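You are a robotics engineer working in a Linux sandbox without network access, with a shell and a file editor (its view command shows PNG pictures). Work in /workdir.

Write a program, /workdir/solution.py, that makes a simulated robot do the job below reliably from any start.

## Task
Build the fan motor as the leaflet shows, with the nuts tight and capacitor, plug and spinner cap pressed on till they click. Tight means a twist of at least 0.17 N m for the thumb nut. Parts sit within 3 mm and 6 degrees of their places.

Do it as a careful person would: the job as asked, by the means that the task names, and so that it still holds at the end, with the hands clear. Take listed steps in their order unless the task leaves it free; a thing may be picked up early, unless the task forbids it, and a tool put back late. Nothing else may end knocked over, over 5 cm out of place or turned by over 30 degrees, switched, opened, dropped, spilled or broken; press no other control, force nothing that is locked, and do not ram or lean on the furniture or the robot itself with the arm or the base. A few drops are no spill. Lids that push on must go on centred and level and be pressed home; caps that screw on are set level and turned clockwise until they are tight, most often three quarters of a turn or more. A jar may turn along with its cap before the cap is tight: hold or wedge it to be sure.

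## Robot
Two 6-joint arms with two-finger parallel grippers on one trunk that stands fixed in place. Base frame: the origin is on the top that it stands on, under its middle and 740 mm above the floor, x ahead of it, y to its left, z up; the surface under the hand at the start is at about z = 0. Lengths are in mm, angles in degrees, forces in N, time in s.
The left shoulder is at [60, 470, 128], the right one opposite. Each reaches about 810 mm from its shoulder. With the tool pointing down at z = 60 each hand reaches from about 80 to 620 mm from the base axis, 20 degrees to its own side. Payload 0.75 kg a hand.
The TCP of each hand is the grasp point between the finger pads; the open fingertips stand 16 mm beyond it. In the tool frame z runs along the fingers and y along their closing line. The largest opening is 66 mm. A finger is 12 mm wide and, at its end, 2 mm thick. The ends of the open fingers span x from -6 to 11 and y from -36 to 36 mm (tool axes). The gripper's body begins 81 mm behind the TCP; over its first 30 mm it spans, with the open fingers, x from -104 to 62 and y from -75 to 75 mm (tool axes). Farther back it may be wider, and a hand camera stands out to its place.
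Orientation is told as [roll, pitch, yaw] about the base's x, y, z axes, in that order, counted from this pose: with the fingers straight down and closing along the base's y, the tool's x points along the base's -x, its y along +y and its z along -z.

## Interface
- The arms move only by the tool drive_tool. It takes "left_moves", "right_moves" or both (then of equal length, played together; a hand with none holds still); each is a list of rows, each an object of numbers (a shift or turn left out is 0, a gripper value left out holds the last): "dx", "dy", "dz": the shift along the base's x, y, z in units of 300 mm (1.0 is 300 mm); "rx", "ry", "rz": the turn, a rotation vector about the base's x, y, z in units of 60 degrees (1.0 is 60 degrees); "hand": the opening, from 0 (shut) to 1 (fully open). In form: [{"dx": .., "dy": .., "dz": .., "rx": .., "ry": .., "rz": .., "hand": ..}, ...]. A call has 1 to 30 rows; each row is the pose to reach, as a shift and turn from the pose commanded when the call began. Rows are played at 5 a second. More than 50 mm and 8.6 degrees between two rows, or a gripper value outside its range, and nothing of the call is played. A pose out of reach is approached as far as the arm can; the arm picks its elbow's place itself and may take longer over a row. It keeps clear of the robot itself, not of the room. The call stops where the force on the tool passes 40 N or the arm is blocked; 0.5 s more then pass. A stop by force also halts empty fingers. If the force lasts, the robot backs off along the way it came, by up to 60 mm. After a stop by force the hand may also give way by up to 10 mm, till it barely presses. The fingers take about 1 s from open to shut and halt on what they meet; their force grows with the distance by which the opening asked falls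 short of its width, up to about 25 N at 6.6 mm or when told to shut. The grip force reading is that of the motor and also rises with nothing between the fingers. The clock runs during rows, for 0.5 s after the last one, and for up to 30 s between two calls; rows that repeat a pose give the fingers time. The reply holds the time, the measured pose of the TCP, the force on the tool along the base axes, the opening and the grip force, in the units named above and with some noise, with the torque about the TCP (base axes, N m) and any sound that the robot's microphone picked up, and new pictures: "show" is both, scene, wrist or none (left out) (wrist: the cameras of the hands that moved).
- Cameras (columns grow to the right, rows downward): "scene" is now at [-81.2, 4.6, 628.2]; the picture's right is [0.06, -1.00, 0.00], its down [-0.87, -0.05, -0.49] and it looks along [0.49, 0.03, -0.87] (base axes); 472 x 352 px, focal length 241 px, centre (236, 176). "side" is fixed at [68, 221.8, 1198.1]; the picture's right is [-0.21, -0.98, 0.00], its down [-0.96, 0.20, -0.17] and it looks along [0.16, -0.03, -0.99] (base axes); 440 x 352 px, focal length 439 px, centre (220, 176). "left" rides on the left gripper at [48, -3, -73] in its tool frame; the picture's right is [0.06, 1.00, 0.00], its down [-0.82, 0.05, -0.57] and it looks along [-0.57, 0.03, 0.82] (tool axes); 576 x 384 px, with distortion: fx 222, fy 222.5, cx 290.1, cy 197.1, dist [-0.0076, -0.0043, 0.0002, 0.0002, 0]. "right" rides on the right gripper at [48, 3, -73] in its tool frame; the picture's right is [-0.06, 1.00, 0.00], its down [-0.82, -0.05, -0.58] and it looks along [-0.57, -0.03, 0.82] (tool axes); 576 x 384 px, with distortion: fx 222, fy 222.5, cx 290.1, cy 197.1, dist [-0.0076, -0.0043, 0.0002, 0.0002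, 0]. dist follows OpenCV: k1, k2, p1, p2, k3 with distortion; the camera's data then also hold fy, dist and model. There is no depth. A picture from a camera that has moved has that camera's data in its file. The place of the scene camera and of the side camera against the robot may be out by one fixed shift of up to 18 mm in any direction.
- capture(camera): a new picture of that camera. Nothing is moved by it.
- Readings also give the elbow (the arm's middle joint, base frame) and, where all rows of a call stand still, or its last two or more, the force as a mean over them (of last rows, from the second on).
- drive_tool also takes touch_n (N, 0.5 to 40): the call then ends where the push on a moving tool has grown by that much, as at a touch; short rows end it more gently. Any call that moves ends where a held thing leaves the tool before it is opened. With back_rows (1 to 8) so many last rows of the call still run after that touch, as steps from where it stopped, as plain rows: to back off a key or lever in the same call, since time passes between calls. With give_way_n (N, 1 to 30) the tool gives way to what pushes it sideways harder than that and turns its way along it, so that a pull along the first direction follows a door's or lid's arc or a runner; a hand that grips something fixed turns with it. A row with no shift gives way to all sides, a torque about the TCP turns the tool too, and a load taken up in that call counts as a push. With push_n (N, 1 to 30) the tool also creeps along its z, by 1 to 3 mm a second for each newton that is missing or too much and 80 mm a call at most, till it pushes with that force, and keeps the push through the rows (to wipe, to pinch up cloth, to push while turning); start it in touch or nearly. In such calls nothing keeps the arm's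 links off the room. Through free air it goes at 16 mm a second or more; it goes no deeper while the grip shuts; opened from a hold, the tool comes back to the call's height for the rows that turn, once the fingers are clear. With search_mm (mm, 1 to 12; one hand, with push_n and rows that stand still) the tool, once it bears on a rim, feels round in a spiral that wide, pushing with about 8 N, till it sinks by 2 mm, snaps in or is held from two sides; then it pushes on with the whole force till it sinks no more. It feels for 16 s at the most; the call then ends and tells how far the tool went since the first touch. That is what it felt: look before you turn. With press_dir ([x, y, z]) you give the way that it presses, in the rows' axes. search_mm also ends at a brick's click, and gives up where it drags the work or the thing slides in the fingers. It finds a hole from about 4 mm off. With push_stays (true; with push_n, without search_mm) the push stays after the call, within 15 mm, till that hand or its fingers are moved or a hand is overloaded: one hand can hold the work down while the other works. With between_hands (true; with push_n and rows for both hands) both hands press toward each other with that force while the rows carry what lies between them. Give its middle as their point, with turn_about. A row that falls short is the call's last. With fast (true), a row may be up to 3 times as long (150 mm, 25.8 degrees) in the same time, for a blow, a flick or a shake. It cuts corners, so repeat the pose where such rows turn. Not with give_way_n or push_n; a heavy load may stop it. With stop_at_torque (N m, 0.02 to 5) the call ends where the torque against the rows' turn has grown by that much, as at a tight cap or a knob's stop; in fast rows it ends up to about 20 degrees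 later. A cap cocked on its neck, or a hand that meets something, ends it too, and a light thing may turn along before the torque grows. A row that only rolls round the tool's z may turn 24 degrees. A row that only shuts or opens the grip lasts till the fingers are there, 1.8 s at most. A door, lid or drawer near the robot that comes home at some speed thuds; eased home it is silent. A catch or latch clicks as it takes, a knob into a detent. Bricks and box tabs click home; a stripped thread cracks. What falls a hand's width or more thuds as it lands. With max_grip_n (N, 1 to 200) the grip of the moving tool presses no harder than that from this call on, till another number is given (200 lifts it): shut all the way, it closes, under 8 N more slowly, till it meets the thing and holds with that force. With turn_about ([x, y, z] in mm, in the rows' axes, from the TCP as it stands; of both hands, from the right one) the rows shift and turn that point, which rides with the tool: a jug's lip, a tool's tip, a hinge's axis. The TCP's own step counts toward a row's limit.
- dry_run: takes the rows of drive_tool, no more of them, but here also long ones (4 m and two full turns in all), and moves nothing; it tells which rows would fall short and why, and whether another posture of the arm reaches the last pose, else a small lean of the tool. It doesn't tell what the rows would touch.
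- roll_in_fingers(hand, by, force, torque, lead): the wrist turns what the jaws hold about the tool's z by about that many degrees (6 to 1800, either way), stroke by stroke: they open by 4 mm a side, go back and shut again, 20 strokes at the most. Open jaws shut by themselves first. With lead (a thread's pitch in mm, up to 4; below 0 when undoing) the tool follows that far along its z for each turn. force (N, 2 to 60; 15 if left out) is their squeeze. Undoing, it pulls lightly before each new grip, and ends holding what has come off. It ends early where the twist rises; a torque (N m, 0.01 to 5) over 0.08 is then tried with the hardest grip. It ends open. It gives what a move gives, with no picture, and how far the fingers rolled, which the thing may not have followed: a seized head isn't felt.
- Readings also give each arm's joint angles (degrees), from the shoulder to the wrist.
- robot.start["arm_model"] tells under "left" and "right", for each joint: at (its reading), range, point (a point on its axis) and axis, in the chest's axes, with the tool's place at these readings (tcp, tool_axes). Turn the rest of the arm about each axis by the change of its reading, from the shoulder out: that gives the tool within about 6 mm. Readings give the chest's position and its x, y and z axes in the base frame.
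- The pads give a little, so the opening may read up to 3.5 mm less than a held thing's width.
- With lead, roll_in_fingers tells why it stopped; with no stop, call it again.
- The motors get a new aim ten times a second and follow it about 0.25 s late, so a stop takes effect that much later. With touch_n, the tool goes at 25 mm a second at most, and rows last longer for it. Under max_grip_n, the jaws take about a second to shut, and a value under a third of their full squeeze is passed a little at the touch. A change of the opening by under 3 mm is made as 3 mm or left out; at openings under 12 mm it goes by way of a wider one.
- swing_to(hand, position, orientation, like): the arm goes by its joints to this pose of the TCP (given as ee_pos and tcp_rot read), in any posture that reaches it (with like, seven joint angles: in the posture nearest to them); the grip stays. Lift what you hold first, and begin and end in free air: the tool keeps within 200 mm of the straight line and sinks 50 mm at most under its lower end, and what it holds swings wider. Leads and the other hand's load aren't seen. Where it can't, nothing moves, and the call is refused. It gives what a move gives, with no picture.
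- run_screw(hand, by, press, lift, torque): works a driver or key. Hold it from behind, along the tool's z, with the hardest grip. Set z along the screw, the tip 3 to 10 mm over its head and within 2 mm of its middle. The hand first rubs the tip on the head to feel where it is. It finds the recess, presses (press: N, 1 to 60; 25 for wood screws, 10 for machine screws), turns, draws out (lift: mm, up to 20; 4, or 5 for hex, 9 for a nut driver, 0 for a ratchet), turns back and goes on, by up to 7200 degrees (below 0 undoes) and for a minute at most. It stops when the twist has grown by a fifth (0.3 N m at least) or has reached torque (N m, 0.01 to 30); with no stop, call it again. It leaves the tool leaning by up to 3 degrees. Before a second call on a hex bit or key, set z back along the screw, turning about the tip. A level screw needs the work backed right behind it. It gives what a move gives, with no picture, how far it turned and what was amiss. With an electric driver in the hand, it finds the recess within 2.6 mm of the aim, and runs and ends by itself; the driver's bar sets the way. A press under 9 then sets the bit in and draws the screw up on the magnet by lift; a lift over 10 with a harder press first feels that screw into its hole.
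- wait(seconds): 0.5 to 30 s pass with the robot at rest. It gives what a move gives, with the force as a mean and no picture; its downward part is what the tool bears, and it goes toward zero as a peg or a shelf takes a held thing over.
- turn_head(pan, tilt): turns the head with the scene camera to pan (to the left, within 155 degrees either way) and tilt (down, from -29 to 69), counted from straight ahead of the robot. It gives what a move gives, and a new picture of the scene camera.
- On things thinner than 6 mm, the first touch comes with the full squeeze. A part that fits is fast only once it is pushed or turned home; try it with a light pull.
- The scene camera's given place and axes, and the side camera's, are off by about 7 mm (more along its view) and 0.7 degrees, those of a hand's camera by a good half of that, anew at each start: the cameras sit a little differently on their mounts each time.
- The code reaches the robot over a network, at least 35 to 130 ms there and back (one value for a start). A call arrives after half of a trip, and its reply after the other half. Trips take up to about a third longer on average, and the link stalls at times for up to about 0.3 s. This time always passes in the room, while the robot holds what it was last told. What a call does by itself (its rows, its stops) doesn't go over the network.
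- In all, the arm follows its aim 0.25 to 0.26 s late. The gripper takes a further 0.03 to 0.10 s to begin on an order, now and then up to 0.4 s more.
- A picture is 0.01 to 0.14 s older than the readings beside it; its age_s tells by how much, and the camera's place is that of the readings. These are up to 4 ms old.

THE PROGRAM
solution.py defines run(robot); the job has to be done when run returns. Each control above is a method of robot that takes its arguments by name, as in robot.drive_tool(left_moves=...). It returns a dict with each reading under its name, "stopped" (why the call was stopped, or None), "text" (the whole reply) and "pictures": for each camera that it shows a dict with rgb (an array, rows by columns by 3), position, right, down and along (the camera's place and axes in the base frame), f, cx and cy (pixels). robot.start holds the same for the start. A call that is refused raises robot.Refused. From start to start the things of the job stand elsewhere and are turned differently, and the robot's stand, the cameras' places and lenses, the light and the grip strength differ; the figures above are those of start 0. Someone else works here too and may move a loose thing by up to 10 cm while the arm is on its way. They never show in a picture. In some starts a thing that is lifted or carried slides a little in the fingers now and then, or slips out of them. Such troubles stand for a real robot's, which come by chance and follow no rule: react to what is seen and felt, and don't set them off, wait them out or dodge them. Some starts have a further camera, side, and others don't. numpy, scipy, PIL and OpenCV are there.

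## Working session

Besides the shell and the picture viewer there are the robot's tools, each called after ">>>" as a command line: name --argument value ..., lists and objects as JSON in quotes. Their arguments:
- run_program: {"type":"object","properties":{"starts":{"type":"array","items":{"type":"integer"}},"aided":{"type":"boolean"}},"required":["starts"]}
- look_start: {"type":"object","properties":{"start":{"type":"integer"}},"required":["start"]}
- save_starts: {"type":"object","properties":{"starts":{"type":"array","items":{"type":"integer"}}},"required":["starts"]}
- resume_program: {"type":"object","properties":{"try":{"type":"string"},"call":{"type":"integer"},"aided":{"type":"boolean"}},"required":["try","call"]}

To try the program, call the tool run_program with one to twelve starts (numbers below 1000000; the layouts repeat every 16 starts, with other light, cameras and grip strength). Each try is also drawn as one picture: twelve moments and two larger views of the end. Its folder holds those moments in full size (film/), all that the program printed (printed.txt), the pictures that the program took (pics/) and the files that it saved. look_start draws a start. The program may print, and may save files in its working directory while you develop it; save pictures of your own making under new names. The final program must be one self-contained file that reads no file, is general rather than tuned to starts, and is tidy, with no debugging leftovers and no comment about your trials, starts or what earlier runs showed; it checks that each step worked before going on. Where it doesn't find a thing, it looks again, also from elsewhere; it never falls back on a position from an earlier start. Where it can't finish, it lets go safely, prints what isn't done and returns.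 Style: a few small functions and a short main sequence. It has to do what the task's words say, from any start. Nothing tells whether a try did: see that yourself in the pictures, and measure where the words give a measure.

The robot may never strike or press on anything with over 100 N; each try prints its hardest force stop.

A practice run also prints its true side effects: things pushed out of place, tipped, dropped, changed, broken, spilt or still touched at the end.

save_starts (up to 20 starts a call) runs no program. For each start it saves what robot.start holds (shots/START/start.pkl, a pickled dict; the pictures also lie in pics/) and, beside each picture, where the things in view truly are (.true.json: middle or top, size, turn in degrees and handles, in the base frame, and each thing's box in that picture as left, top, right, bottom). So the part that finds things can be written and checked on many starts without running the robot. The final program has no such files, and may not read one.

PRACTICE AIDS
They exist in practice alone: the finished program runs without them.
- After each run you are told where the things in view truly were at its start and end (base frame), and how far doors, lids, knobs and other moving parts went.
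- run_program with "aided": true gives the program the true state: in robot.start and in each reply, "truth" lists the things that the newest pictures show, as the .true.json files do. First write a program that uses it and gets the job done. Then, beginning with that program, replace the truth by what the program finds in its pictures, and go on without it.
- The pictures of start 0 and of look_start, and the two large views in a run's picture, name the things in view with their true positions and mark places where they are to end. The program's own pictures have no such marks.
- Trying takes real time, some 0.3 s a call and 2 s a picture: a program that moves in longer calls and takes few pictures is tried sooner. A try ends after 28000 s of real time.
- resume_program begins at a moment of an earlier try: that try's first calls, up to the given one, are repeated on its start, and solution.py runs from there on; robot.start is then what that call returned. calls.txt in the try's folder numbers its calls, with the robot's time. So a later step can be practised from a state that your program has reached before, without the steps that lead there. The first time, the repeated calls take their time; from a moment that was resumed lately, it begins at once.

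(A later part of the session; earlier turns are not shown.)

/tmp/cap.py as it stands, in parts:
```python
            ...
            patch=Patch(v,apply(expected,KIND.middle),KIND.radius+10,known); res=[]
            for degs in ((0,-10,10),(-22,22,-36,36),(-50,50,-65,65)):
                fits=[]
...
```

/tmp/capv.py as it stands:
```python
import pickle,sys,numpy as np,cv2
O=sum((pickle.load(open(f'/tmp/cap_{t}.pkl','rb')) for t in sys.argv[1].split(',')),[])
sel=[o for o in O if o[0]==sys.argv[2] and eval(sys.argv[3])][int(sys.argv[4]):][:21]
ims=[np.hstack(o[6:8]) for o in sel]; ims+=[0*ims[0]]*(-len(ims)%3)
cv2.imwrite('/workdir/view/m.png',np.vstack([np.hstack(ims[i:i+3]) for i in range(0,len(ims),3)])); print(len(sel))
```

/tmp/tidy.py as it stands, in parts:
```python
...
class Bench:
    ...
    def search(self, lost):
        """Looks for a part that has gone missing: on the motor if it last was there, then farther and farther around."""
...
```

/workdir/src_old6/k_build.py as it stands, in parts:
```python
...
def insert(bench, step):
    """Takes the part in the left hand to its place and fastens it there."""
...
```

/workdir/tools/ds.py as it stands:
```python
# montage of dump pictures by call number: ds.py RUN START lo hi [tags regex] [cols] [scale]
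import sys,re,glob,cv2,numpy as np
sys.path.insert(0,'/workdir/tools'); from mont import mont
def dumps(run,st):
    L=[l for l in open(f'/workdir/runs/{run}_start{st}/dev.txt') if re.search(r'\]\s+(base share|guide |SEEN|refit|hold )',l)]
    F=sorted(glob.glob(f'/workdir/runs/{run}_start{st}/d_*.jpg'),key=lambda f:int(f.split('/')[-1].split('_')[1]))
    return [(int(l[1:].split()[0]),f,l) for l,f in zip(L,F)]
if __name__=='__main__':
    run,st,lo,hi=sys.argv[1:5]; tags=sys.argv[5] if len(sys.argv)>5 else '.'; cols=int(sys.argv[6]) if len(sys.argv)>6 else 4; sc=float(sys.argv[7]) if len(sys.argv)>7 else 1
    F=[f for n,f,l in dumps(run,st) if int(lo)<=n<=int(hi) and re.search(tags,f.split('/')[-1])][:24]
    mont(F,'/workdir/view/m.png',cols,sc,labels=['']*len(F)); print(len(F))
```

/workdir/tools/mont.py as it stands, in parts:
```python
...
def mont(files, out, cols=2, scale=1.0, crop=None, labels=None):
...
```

View /workdir/view/m.png

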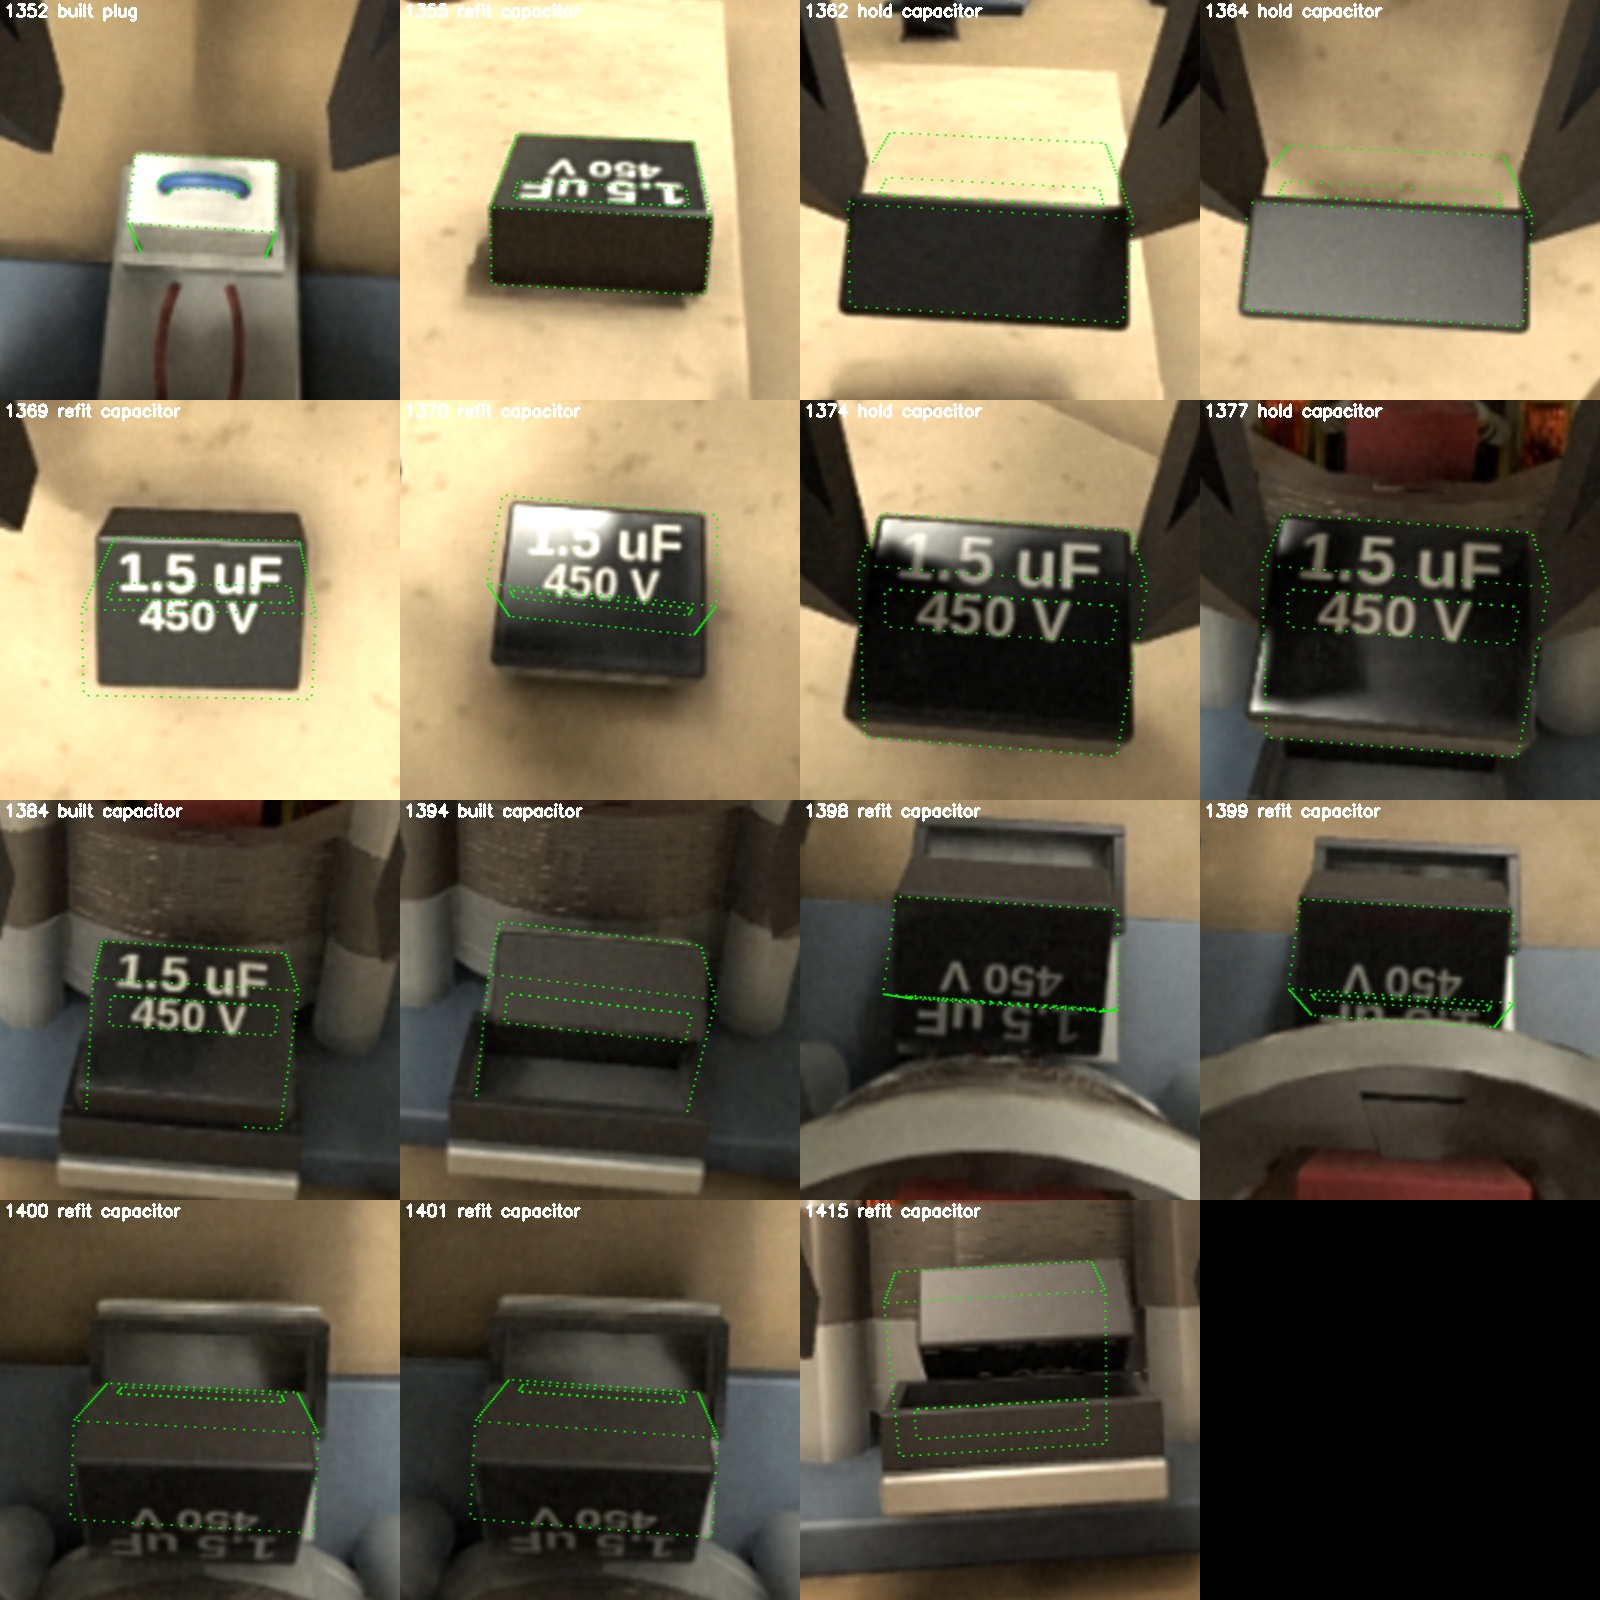

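```bash
cd /workdir; while pgrep -f cap.py >/dev/null && [ ! -f /tmp/cap_a.pkl ]; do sleep 2; done; grep 021_ /tmp/cap_a.txt | grep '<<<' | cut -c1-150; grep 021_start95 /tmp/cap_a.txt;  python3 /tmp/capv.py a,b hold 'o[5]>o[4]+0.1' 0
```

```text
021_start101 1272 hold  near sh 0.50 q 0.75 p 0.12 sw 11 | nearq q 0.90 sw 11 | far sh 0.45 q 0.81 p 0.09 sw 22 <<<
021_start104 2744 hold  near sh 0.48 q 0.98 p 0.25 sw -3 | nearq q 1.10 sw 7 | far sh 0.49 q 1.02 p 0.29 sw 11 <<<
021_start89 1265 hold  near sh 0.42 q 0.91 p 0.25 sw 1 | nearq q 0.91 sw 1 | far sh 0.42 q 0.91 p 0.25 sw 8 <<<
021_start90 1561 hold  near sh 0.57 q 0.89 p 0.13 sw 11 | nearq q 1.06 sw 3 | far sh 0.66 q 1.00 p 0.15 sw 11 <<<
021_start90 1572 refit q 0.62 ev 38 | alt q 0.89 ev 70 ang 22 <<<
021_start90 1578 hold  near sh 0.36 q 0.67 p 0.07 sw -0 | nearq q 0.67 sw -0 | far sh 0.47 q 0.84 p 0.15 sw -27 <<<
021_start91 2631 hold  near sh 0.49 q 0.76 p 0.09 sw 0 | nearq q 0.76 sw 0 | far sh 0.62 q 0.95 p 0.14 sw 22 <<<
021_start91 2637 refit q 0.61 ev 37 | alt q 0.74 ev 43 ang 170 <<<
021_start91 2642 hold  near sh 0.36 q 0.58 p 0.01 sw 1 | nearq q 0.58 sw 1 | far sh 0.35 q 0.66 p 0.10 sw -24 <<<
021_start92 2152 hold  near sh 0.43 q 0.71 p 0.01 sw 1 | nearq q 0.71 sw 1 | far sh 0.53 q 0.85 p 0.11 sw -34 <<<
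021_start93 846 hold  near sh 0.36 q 0.58 p -0.03 sw 5 | nearq q 0.65 sw 7 | far sh 0.40 q 0.63 p -0.01 sw 18 <<<
021_start93 861 hold* near sh 0.33 q 0.58 p 0.13 sw -1 | nearq q 0.61 sw -17 | far sh 0.39 q 0.60 p 0.10 sw -26 <<<
021_start94 3214 hold  near sh 0.44 q 0.97 p 0.25 sw -1 | nearq q 1.04 sw 7 | far sh 0.49 q 1.00 p 0.25 sw 9 <<<
021_start94 3216 hold  near sh 0.31 q 0.59 p 0.06 sw 5 | nearq q 0.66 sw 9 | far sh 0.36 q 0.65 p 0.08 sw 15 <<<
021_start94 3229 hold  near sh 0.35 q 0.55 p 0.02 sw -2 | nearq q 0.68 sw -0 | far sh 0.35 q 0.61 p 0.08 sw -31 <<<
021_start94 3231 hold* near sh 0.36 q 0.65 p 0.15 sw 2 | nearq q 0.65 sw 2 | far sh 0.41 q 0.70 p 0.08 sw -35 <<<
021_start94 3260 hold* near sh 0.32 q 0.66 p 0.16 sw 1 | nearq q 0.66 sw 1 | far sh 0.45 q 0.71 p 0.07 sw -38 <<<
021_start94 3267 hold* near sh 0.34 q 0.67 p 0.22 sw 5 | nearq q 0.67 sw 5 | far sh 0.42 q 0.69 p 0.06 sw -39 <<<
021_start94 3274 hold* near sh 0.38 q 0.72 p 0.21 sw 0 | nearq q 0.72 sw 0 | far sh 0.49 q 0.79 p 0.08 sw -44 <<<
021_start95 1364 hold  near sh 0.44 q 0.54 p 0.02 sw 5 | nearq q 0.78 sw 16 | far sh 0.74 q 1.14 p 0.14 sw 33 <<<
021_start95 1369 refit q 0.72 ev 62 | alt q 1.09 ev 154 ang 90 <<<
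021_start95 1370 refit q 0.53 ev 30 | alt q 1.07 ev 153 ang 90 <<<
021_start95 1374 hold  near sh 0.22 q 0.58 p 0.24 sw 13 | nearq q 0.58 sw 13 | far sh 0.34 q 0.83 p 0.26 sw 56 <<<
021_start95 1377 hold* near sh 0.33 q 0.55 p 0.16 sw 1 | nearq q 0.61 sw -1 | far sh 0.31 q 0.61 p 0.12 sw 35 <<<
021_start96 1517 hold  near sh 0.39 q 0.75 p 0.19 sw -2 | nearq q 0.88 sw 8 | far sh 0.36 q 0.85 p 0.23 sw 17 <<<
021_start96 1520 hold  near sh 0.34 q 0.43 p -0.08 sw 3 | nearq q 0.52 sw 9 | far sh 0.33 q 0.48 p -0.10 sw 21 <<<
021_start96 1537 hold* near sh 0.36 q 0.63 p 0.14 sw 2 | nearq q 0.63 sw 2 | far sh 0.39 q 0.66 p 0.06 sw -33 <<<
021_start98 2860 hold  near sh 0.51 q 0.77 p 0.09 sw -0 | nearq q 0.82 sw 14 | far sh 0.66 q 0.96 p 0.16 sw 19 <<<
021_start98 2871 hold  near sh 0.37 q 0.55 p -0.04 sw 2 | nearq q 0.57 sw -9 | far sh 0.43 q 0.74 p 0.08 sw -24 <<<
021_start95 1355 refit q 0.97 ev 110 | alt q 1.01 ev 119 ang 0 
021_start95 1362 hold  near sh 0.25 q 0.38 p 0.02 sw 2 | nearq q 0.43 sw 9 | far sh 0.20 q 0.36 p 0.03 sw 62 
021_start95 1364 hold  near sh 0.44 q 0.54 p 0.02 sw 5 | nearq q 0.78 sw 16 | far sh 0.74 q 1.14 p 0.14 sw 33 <<<
021_start95 1369 refit q 0.72 ev 62 | alt q 1.09 ev 154 ang 90 <<<
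021_start95 1370 refit q 0.53 ev 30 | alt q 1.07 ev 153 ang 90 <<<
021_start95 1374 hold  near sh 0.22 q 0.58 p 0.24 sw 13 | nearq q 0.58 sw 13 | far sh 0.34 q 0.83 p 0.26 sw 56 <<<
021_start95 1377 hold* near sh 0.33 q 0.55 p 0.16 sw 1 | nearq q 0.61 sw -1 | far sh 0.31 q 0.61 p 0.12 sw 35 <<<
21
```

View /workdir/view/m.png

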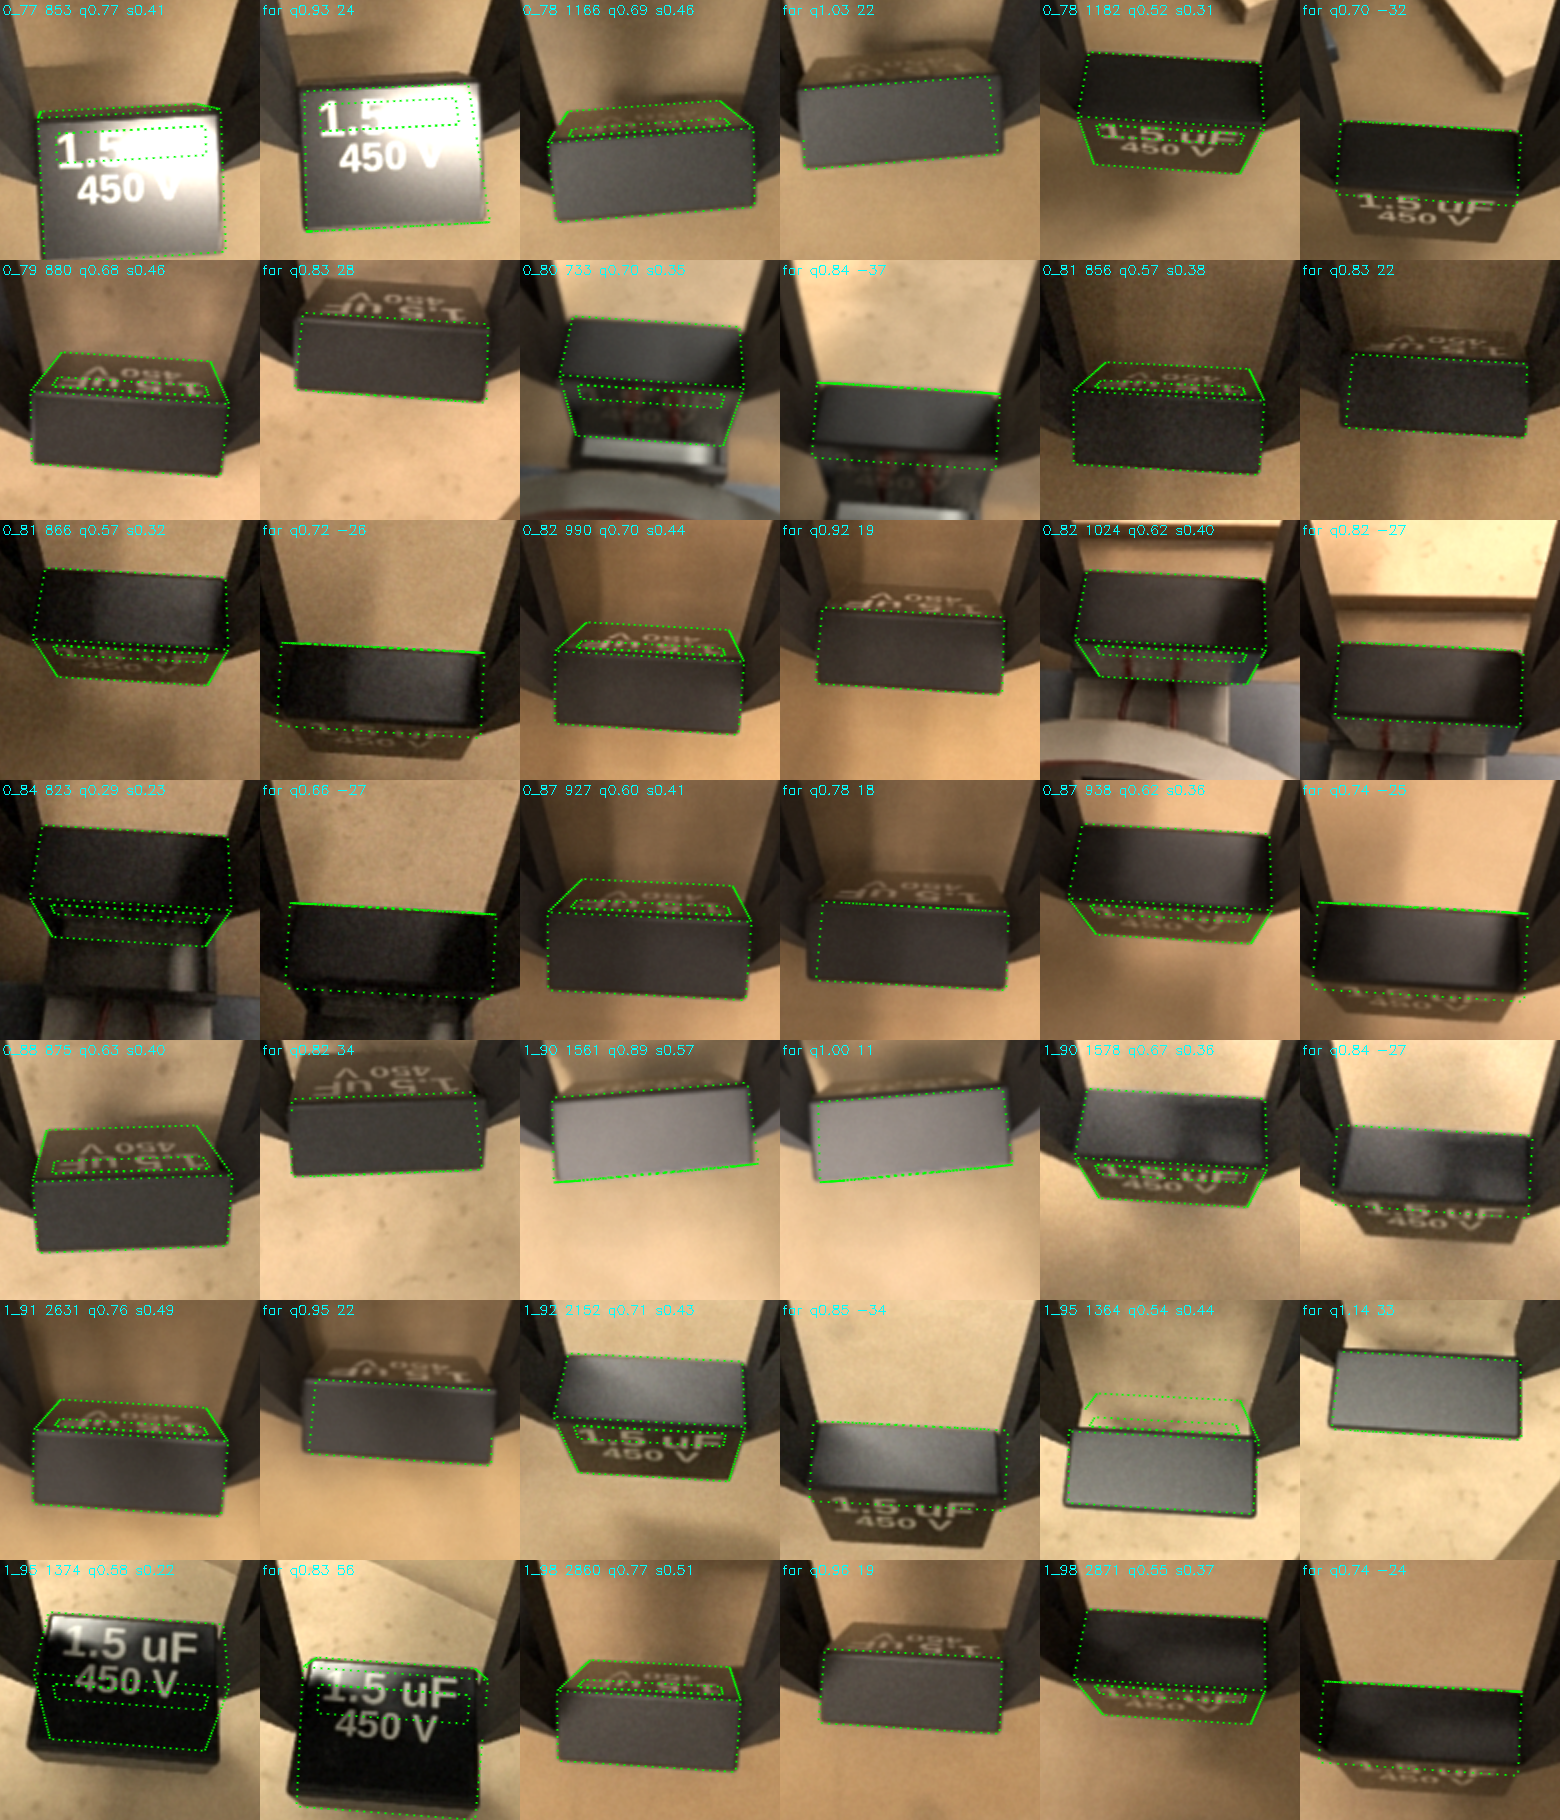

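```bash
cd /workdir; A=$(ls -d runs/021_* | xargs -n1 basename); B=$(ls -d runs/020_* | xargs -n1 basename); sed -i 's/for degs in ((0,-10,10),(-22,22,-36,36),(-50,50,-65,65)):/for degs in ((0,-10,10),(22,),(50,)):/' /tmp/cap.py; (timeout 400 python3 /tmp/cap.py plug c $A > /tmp/cap_c.txt 2>&1 &); (timeout 400 python3 /tmp/cap.py plug d $B > /tmp/cap_d.txt 2>&1 &) ; awk '/STEP 14/{p=1} /STEP 15/{p=0} p' runs/021_start90/dev.txt | grep -E "over rim|wedged|PECK|MISHAP|sunk|plan |pressed|STOP" | cut -c1-150 | head -44; awk '/STEP 14/{p=1} /STEP 15/{p=0} p' runs/021_start94/dev.txt | grep -E "over rim|wedged|PECK|MISHAP|sunk|plan |pressed|STOP" | cut -c1-150 | awk 'NR<14 || NR>30' | head -64
```

```text
[1403 3006s]  plan plug [ 547.52 -134.24    5.13] move right cost 13.5 lean 120 width 24 tool tilt 30
[1419 3052s]  plan plug [255.41 -47.71  17.91] move right cost 5.0 lean 45 width 24 tool tilt 45
[1433 3087s]  plan plug [254.24 -48.66  25.81] direct left cost 0.2 lean 0 width 24 tool tilt 0
[1450 3130s]   over rim [-1.  1.] [ 0.47  0.31 -0.67]
[1451 3134s]   wedged 9 [-2.61  3.08  6.2  -0.37 -0.41  0.03] push 1.9
[1451 3134s]  PECK plug (0, 0) height 6.2 blocked -2.8
[1456 3140s]   over rim [-1.  1.] [ 0.42 -1.02  0.7 ]
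[1457 3144s]   wedged 9 [-4.24  2.29  6.4  -0.47 -0.29  0.28] push 3.3
[1457 3144s]  PECK plug (-1.1, 0) height 6.4 blocked -2.6
[1461 3149s]   over rim [-1.  1.] [-0.46 -0.39 -0.55]
[1462 3154s]   wedged 9 [-3.31  3.85  6.43 -0.28 -0.61 -0.05] push 2.1
[1462 3154s]  PECK plug (1.1, 0) height 6.4 blocked -2.6
[1468 3161s]   over rim [-1.  1.] [ 0.45 -0.57 -0.04]
[1469 3165s]   wedged 9 [-3.24  1.99  6.23 -0.44 -0.41  0.22] push 1.3
[1469 3165s]  PECK plug (-0.5, 0.8) height 6.2 blocked -2.8
[1473 3170s]   over rim [-1.  1.] [-0.01 -0.15 -0.19]
[1474 3174s]   wedged 9 [-3.92  1.42  6.   -0.65 -0.45  0.09] push 1.5
[1474 3174s]  PECK plug (-0.5, -0.8) height 6.0 blocked -3.0
[1478 3179s]   over rim [-1.  1.] [-0.24 -0.15  0.39]
[1479 3183s]   wedged 9 [-5.21  3.38  6.61 -0.25 -0.36 -0.05] push 2.6
[1479 3183s]  PECK plug (-2, 0) height 6.6 blocked -2.4
[1485 3190s]   over rim [-1.  1.] [-2.1   0.14 -0.83]
[1486 3194s]   wedged 9 [-5.59  1.8   5.46 -0.22 -0.3   0.25] push 0.9
[1486 3194s]  PECK plug (0, 0) height 5.5 blocked -3.5
[1492 3201s]   over rim [-1.  1.] [0.66 0.11 0.13]
[1493 3205s]   wedged 9 [-2.55  3.44  6.01 -0.4  -0.59  0.31] push -0.3
[1493 3205s]  PECK plug (2, 0) height 6.0 blocked -3.0
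[1498 3211s]   over rim [-1.  1.] [-0.52  0.34  0.65]
[1499 3215s]   wedged 9 [-2.81  4.69  5.89 -0.39 -0.24  0.45] push 0.9
[1499 3215s]  PECK plug (0.5, 1.2) height 5.9 blocked -3.1
[1503 3220s]   over rim [-1.  1.] [ 0.72  0.2  -0.57]
[1504 3224s]   wedged 9 [-2.47  3.95  6.37 -0.27 -0.78  0.38] push 2.4
[1504 3224s]  PECK plug (0.5, -1.2) height 6.4 blocked -2.6
[1506 3227s] MISHAP the plug would not go in None
[1512 3240s]  plan plug [321.1  286.8   14.08] direct left cost 0.0 lean 0 width 24 tool tilt 0
[1525 3263s]   over rim [1. 1.] [-0.04  0.34 -0.21]
[1526 3267s]   wedged 9 [-0.31  0.32  6.99 -0.79  0.29  0.23] push 6.4
[1528 3269s]   sunk [-0.58  0.25  5.1  -0.61 -0.01  0.23] push -3.6
[1530 3272s]   sunk [-0.51  0.46  1.74  0.18  0.38  0.34] push -0.4
[1532 3274s]   pressed 14 short by 11.1 push 5.0 snap
[1532 3274s]  PECK plug (0, 0) height -0.9 IN
[3015 5650s]  plan plug [ 358.75 -283.31   17.84] move right cost 6.2 lean 52 width 24 tool tilt 38
[3032 5694s]  plan plug [157.16 -41.22  13.84] direct left cost 0.2 lean 0 width 24 tool tilt 0
[3050 5738s]   over rim [-1.  1.] [ 0.2   0.67 -0.02]
[3051 5742s]   wedged 9 [-2.69  1.98  7.42 -0.24 -0.48 -0.27] push -0.9
[3051 5742s]  PECK plug (0, 0) height 7.4 blocked -1.6
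[3054 5745s]   over rim [-1.  1.] [-0.36 -0.45 -0.16]
[3055 5749s]   wedged 9 [-2.92  2.41  7.49 -0.29 -0.64 -0.36] push 0.1
[3055 5749s]  PECK plug (-1.1, 0) height 7.5 blocked -1.5
[3059 5754s]   over rim [-1.  1.] [-0.19  0.73  0.29]
[3060 5758s]   wedged 9 [-2.51  2.48  7.15 -0.2  -0.53  0.05] push 1.1
[3060 5758s]  PECK plug (1.1, 0) height 7.2 blocked -1.8
[3063 5762s]   over rim [-1.  1.] [-0.07 -0.1  -0.66]
[3064 5766s]   wedged 9 [-4.11  2.36  7.11 -0.26 -0.63  0.09] push 0.3
[3094 5818s]   wedged 9 [-3.33  2.01  6.89 -0.31 -0.78 -0.02] push 0.9
[3094 5818s]  PECK plug (0.5, -1.2) height 6.9 blocked -2.1
[3096 5821s] MISHAP the plug would not go in None
[3102 5834s]  plan plug [367.9  237.35  14.35] direct left cost 0.0 lean 0 width 24 tool tilt 1
[3113 5854s]   over rim [-1.  1.] [ 1.16  0.94 -0.75]
[3114 5858s]   wedged 9 [-2.13  3.03  7.84 -0.24 -0.72 -0.02] push 1.9
[3114 5858s]  PECK plug (0, 0) height 7.8 blocked -1.2
[3119 5864s]   over rim [-1.  1.] [-0.47  0.21 -0.06]
[3120 5868s]   wedged 9 [-2.01  3.74  7.37 -0.49 -0.34  0.12] push 0.0
[3120 5868s]  PECK plug (-1.1, 0) height 7.4 blocked -1.6
[3124 5872s]   over rim [1. 1.] [ 0.12  0.35 -0.35]
[3125 5876s]   wedged 9 [ 4.63  2.66  7.2  -0.44 -0.3   0.18] push -0.1
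[3125 5876s]  PECK plug (1.1, 0) height 7.2 blocked -1.8
[3131 5883s]   over rim [1. 1.] [ 0.19 -0.09  0.97]
[3132 5887s]   wedged 9 [ 4.29  3.59  7.54 -0.38 -0.48  0.33] push 2.4
[3132 5887s]  PECK plug (-0.5, 0.8) height 7.5 blocked -1.5
[3137 5893s]   over rim [-1.  1.] [-0.38  0.78 -0.49]
[3138 5897s]   wedged 9 [-2.02  2.92  8.01 -0.5  -0.74  0.08] push 3.9
[3138 5897s]  PECK plug (-0.5, -0.8) height 8.0 blocked -1.0
[3143 5902s]   over rim [-1.  1.] [0.46 0.34 0.34]
[3144 5906s]   wedged 9 [-1.52  3.68  7.06 -0.21 -0.68  0.12] push 1.7
[3144 5906s]  PECK plug (-2, 0) height 7.1 blocked -1.9
[3148 5911s]   over rim [-1.  1.] [-0.41  0.9  -0.63]
[3149 5915s]   wedged 9 [-2.23  3.84  6.8  -0.27 -0.46  0.08] push 1.0
[3149 5915s]  PECK plug (0, 0) height 6.8 blocked -2.2
[3153 5920s]   over rim [-1.  1.] [0.16 0.77 0.58]
[3154 5924s]   wedged 9 [-2.54  3.88  6.72 -0.07 -0.36  0.21] push 1.6
[3154 5924s]  PECK plug (2, 0) height 6.7 blocked -2.3
[3159 5929s]   over rim [-1.  1.] [ 0.52  0.24 -0.2 ]
[3160 5933s]   wedged 9 [-3.15  3.62  6.8  -0.11 -0.51  0.29] push 2.1
[3160 5933s]  PECK plug (0.5, 1.2) height 6.8 blocked -2.2
[3164 5938s]   over rim [-1.  1.] [-0.39  0.65 -0.19]
[3165 5942s]   wedged 9 [-2.68  3.1   6.71 -0.46 -0.47  0.34] push 1.3
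[3165 5942s]  PECK plug (0.5, -1.2) height 6.7 blocked -2.3
[3167 5945s] MISHAP the plug would not go in None
[3173 5959s]  plan plug [367.93 238.46  14.51] direct left cost 0.0 lean 0 width 24 tool tilt 1
[3185 5980s]   over rim [-1.  1.] [-0.15  0.63 -1.06]
[3186 5984s]   wedged 9 [ 0.31  0.29  8.54 -0.94 -0.69  0.32] push 2.4
[3188 5986s]   sunk [ 1.5  -1.54  8.92 -0.84 -0.68  0.3 ] push -0.5
[3190 5988s]   pressed 14 short by 20.6 push 11.3 None
[3192 5993s]   pressed 19 short by 16.3 push 29.2 None
[3192 5993s]  PECK plug (0, 0) height 4.4 blocked -4.6
[3198 5999s]   over rim [-1.  1.] [-1.14  1.28 -1.88]
[3199 6003s]   wedged 9 [-0.51 -0.45  9.44 -1.   -0.88  0.33] push 2.1
[3201 6006s]   sunk [ 0.27 -1.2   9.72 -0.91 -0.88  0.22] push -0.4
[3203 6009s]   pressed 14 short by 11.8 push 4.7 snap
[3203 6009s]  PECK plug (-1.1, 0) height -0.2 IN
```

```bash
cd /workdir; cat > /tmp/m2.py <<'EOF'
import sys; sys.path.insert(0,'/workdir/tools')
from ds import *
F=[]
for st,ns in (('90',(1437,1444,1447,1452,1515,1518,1520,1522)),('94',(3036,3043,3045,3052,3107,3109,3110,3115))):
    D=[(n,f) for n,f,l in dumps('021',st) if re.search('hold|refit',f)]
    for n in ns: F.append(min(D,key=lambda d:abs(d[0]-n))[1])
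mont(F,'/workdir/view/m.png',4,1,labels=['']*len(F))
EOF
python3 /tmp/m2.py; grep -E "^\[(143[7-9]|14[45][0-2]|144[3-9]|151[2-9]|152[0-6]) " runs/021_start90/dev.txt | grep -E "hold|base|refit|at grip" | cut -c1-150;  grep -E "^\[(303[6-9]|304[0-9]|305[0-2]|310[2-9]|311[0-5]|317[3-9]|318[0-5]) " runs/021_start94/dev.txt | grep -E "hold|base|refit|at grip" | cut -c1-150
```

```text
[1437 3105s]    refit plug q 0.88 [0.65 0.67] [ 1.6   0.07  0.34 -0.27 -0.15 -0.35]
[1442 3111s]    at grip [ 1.46 -1.02  2.52  0.44  0.32  0.33] push -1.0
[1444 3114s]    hold plug gap 22.8 len 314 [0.34] [-0.93 -0.54  0.69  1.96  0.57  1.17] 
[1446 3124s]    hold plug gap 22.8 len 304 [0.5] [-0.22  0.49  1.43 -0.86  2.06  0.28] 
[1446 3124s]    base share 0.38 len 910 [ 0.34 -0.37 -0.12 -0.08 -0.2  -0.03]
[1447 3127s]    hold plug gap 22.8 len 300 [0.47] [-0.39 -0.15  0.46  0.31 -0.15  0.21] 
[1447 3127s]    base share 0.33 len 635 [ 0.11 -0.14  0.2   0.   -0.09 -0.13]
[1452 3136s]    hold plug gap 22.8 len 301 [0.48] [ 0.3   0.45  0.01 -0.86  0.54 -0.51] 
[1452 3136s]    base share 0.40 len 743 [ 0.34 -0.31  0.27 -0.08 -0.07 -0.08]
[1512 3240s]    refit plug q 1.24 [0.94 0.94] [-0.26 -0.38  0.23  0.2   0.16  0.17]
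[1513 3243s]    refit plug q 1.26 [1.01 1.01] [ 0.06 -0.22  0.17 -0.03  0.06 -0.05]
[1517 3248s]    at grip [-0.33 -0.44 -0.05  0.14  0.03  0.16] push -0.1
[1519 3252s]    hold plug gap 22.8 len 325 [0.51] [-0.19  0.38  0.49 -0.02  0.55 -0.32] 
[1520 3257s]    hold plug gap 22.8 len 332 [0.51] [-0.23  0.29 -0.05 -0.6  -0.73  0.32] 
[1520 3257s]    base share 0.40 len 1007 [ 0.44 -0.3   0.08 -0.13 -0.16 -0.02]
[3036 5712s]    refit plug q 1.40 [1.17 1.17] [ 2.39 -1.25  0.44 -0.13 -0.58 -1.12]
[3041 5718s]    at grip [ 0.52 -0.78  2.08 -0.01 -0.03 -0.3 ] push -2.2
[3043 5722s]    hold plug gap 23.0 len 321 [0.58] [ 0.21 -0.02  0.65  0.49  1.53 -0.38] 
[3045 5732s]    hold plug gap 23.0 len 313 [0.44] [-0.73 -0.1   1.26  0.47  0.33  0.04] 
[3045 5732s]    base share 0.41 len 899 [-0.13 -0.15  0.07 -0.04 -0.04 -0.  ]
[3052 5743s]    hold plug gap 23.0 len 314 [0.49] [ 0.37  0.41  0.03 -0.87  1.1   0.43] 
[3052 5743s]    base share 0.38 len 667 [-0.17 -0.21  0.33  0.04 -0.03 -0.  ]
[3102 5834s]    refit plug q 1.40 [1.15 1.16] [-0.43 -0.96  0.5   0.6   0.11  0.42]
[3103 5837s]    refit plug q 1.46 [1.22 1.23] [0.07 0.34 0.09 0.07 0.04 0.05]
[3105 5841s]    at grip [ 0.58  0.61  0.54 -0.28 -0.09 -0.49] push 2.0
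[3107 5844s]    hold plug gap 23.0 len 325 [0.62] [-0.13  0.31  1.23  0.04  2.11 -0.24] 
[3108 5848s]    hold plug gap 23.0 len 317 [0.46] [-0.07 -0.11  0.48  0.31  0.85  0.26] 
[3108 5848s]    base share 0.43 len 716 [-0.57 -0.05  0.14  0.    0.04  0.  ]
[3115 5859s]    hold plug gap 23.0 len 316 [0.5] [-0.18 -0.11  0.35  0.25  0.02  0.17] 
[3115 5859s]    base share 0.42 len 529 [-0.1  -0.14  0.42  0.03  0.01  0.02]
[3173 5959s]    refit plug q 1.40 [1.17 1.17] [-0.36 -0.54  0.66  0.5   0.16  0.07]
[3174 5962s]    refit plug q 1.45 [1.21 1.22] [-0.01  0.01 -0.12  0.16  0.05  0.18]
[3178 5967s]    at grip [-0.31  0.8   1.24  0.12 -0.19 -0.23] push -1.5
[3180 5970s]    hold plug gap 23.0 len 323 [0.61] [-0.02  0.29  0.16  0.02  0.35  0.58] 
[3181 5975s]    hold plug gap 23.0 len 329 [0.52] [-0.02 -0.38 -0.12  1.   -0.49 -0.44] 
[3181 5975s]    base share 0.40 len 1045 [-0.19  0.07  0.31  0.01 -0.01  0.02]
```

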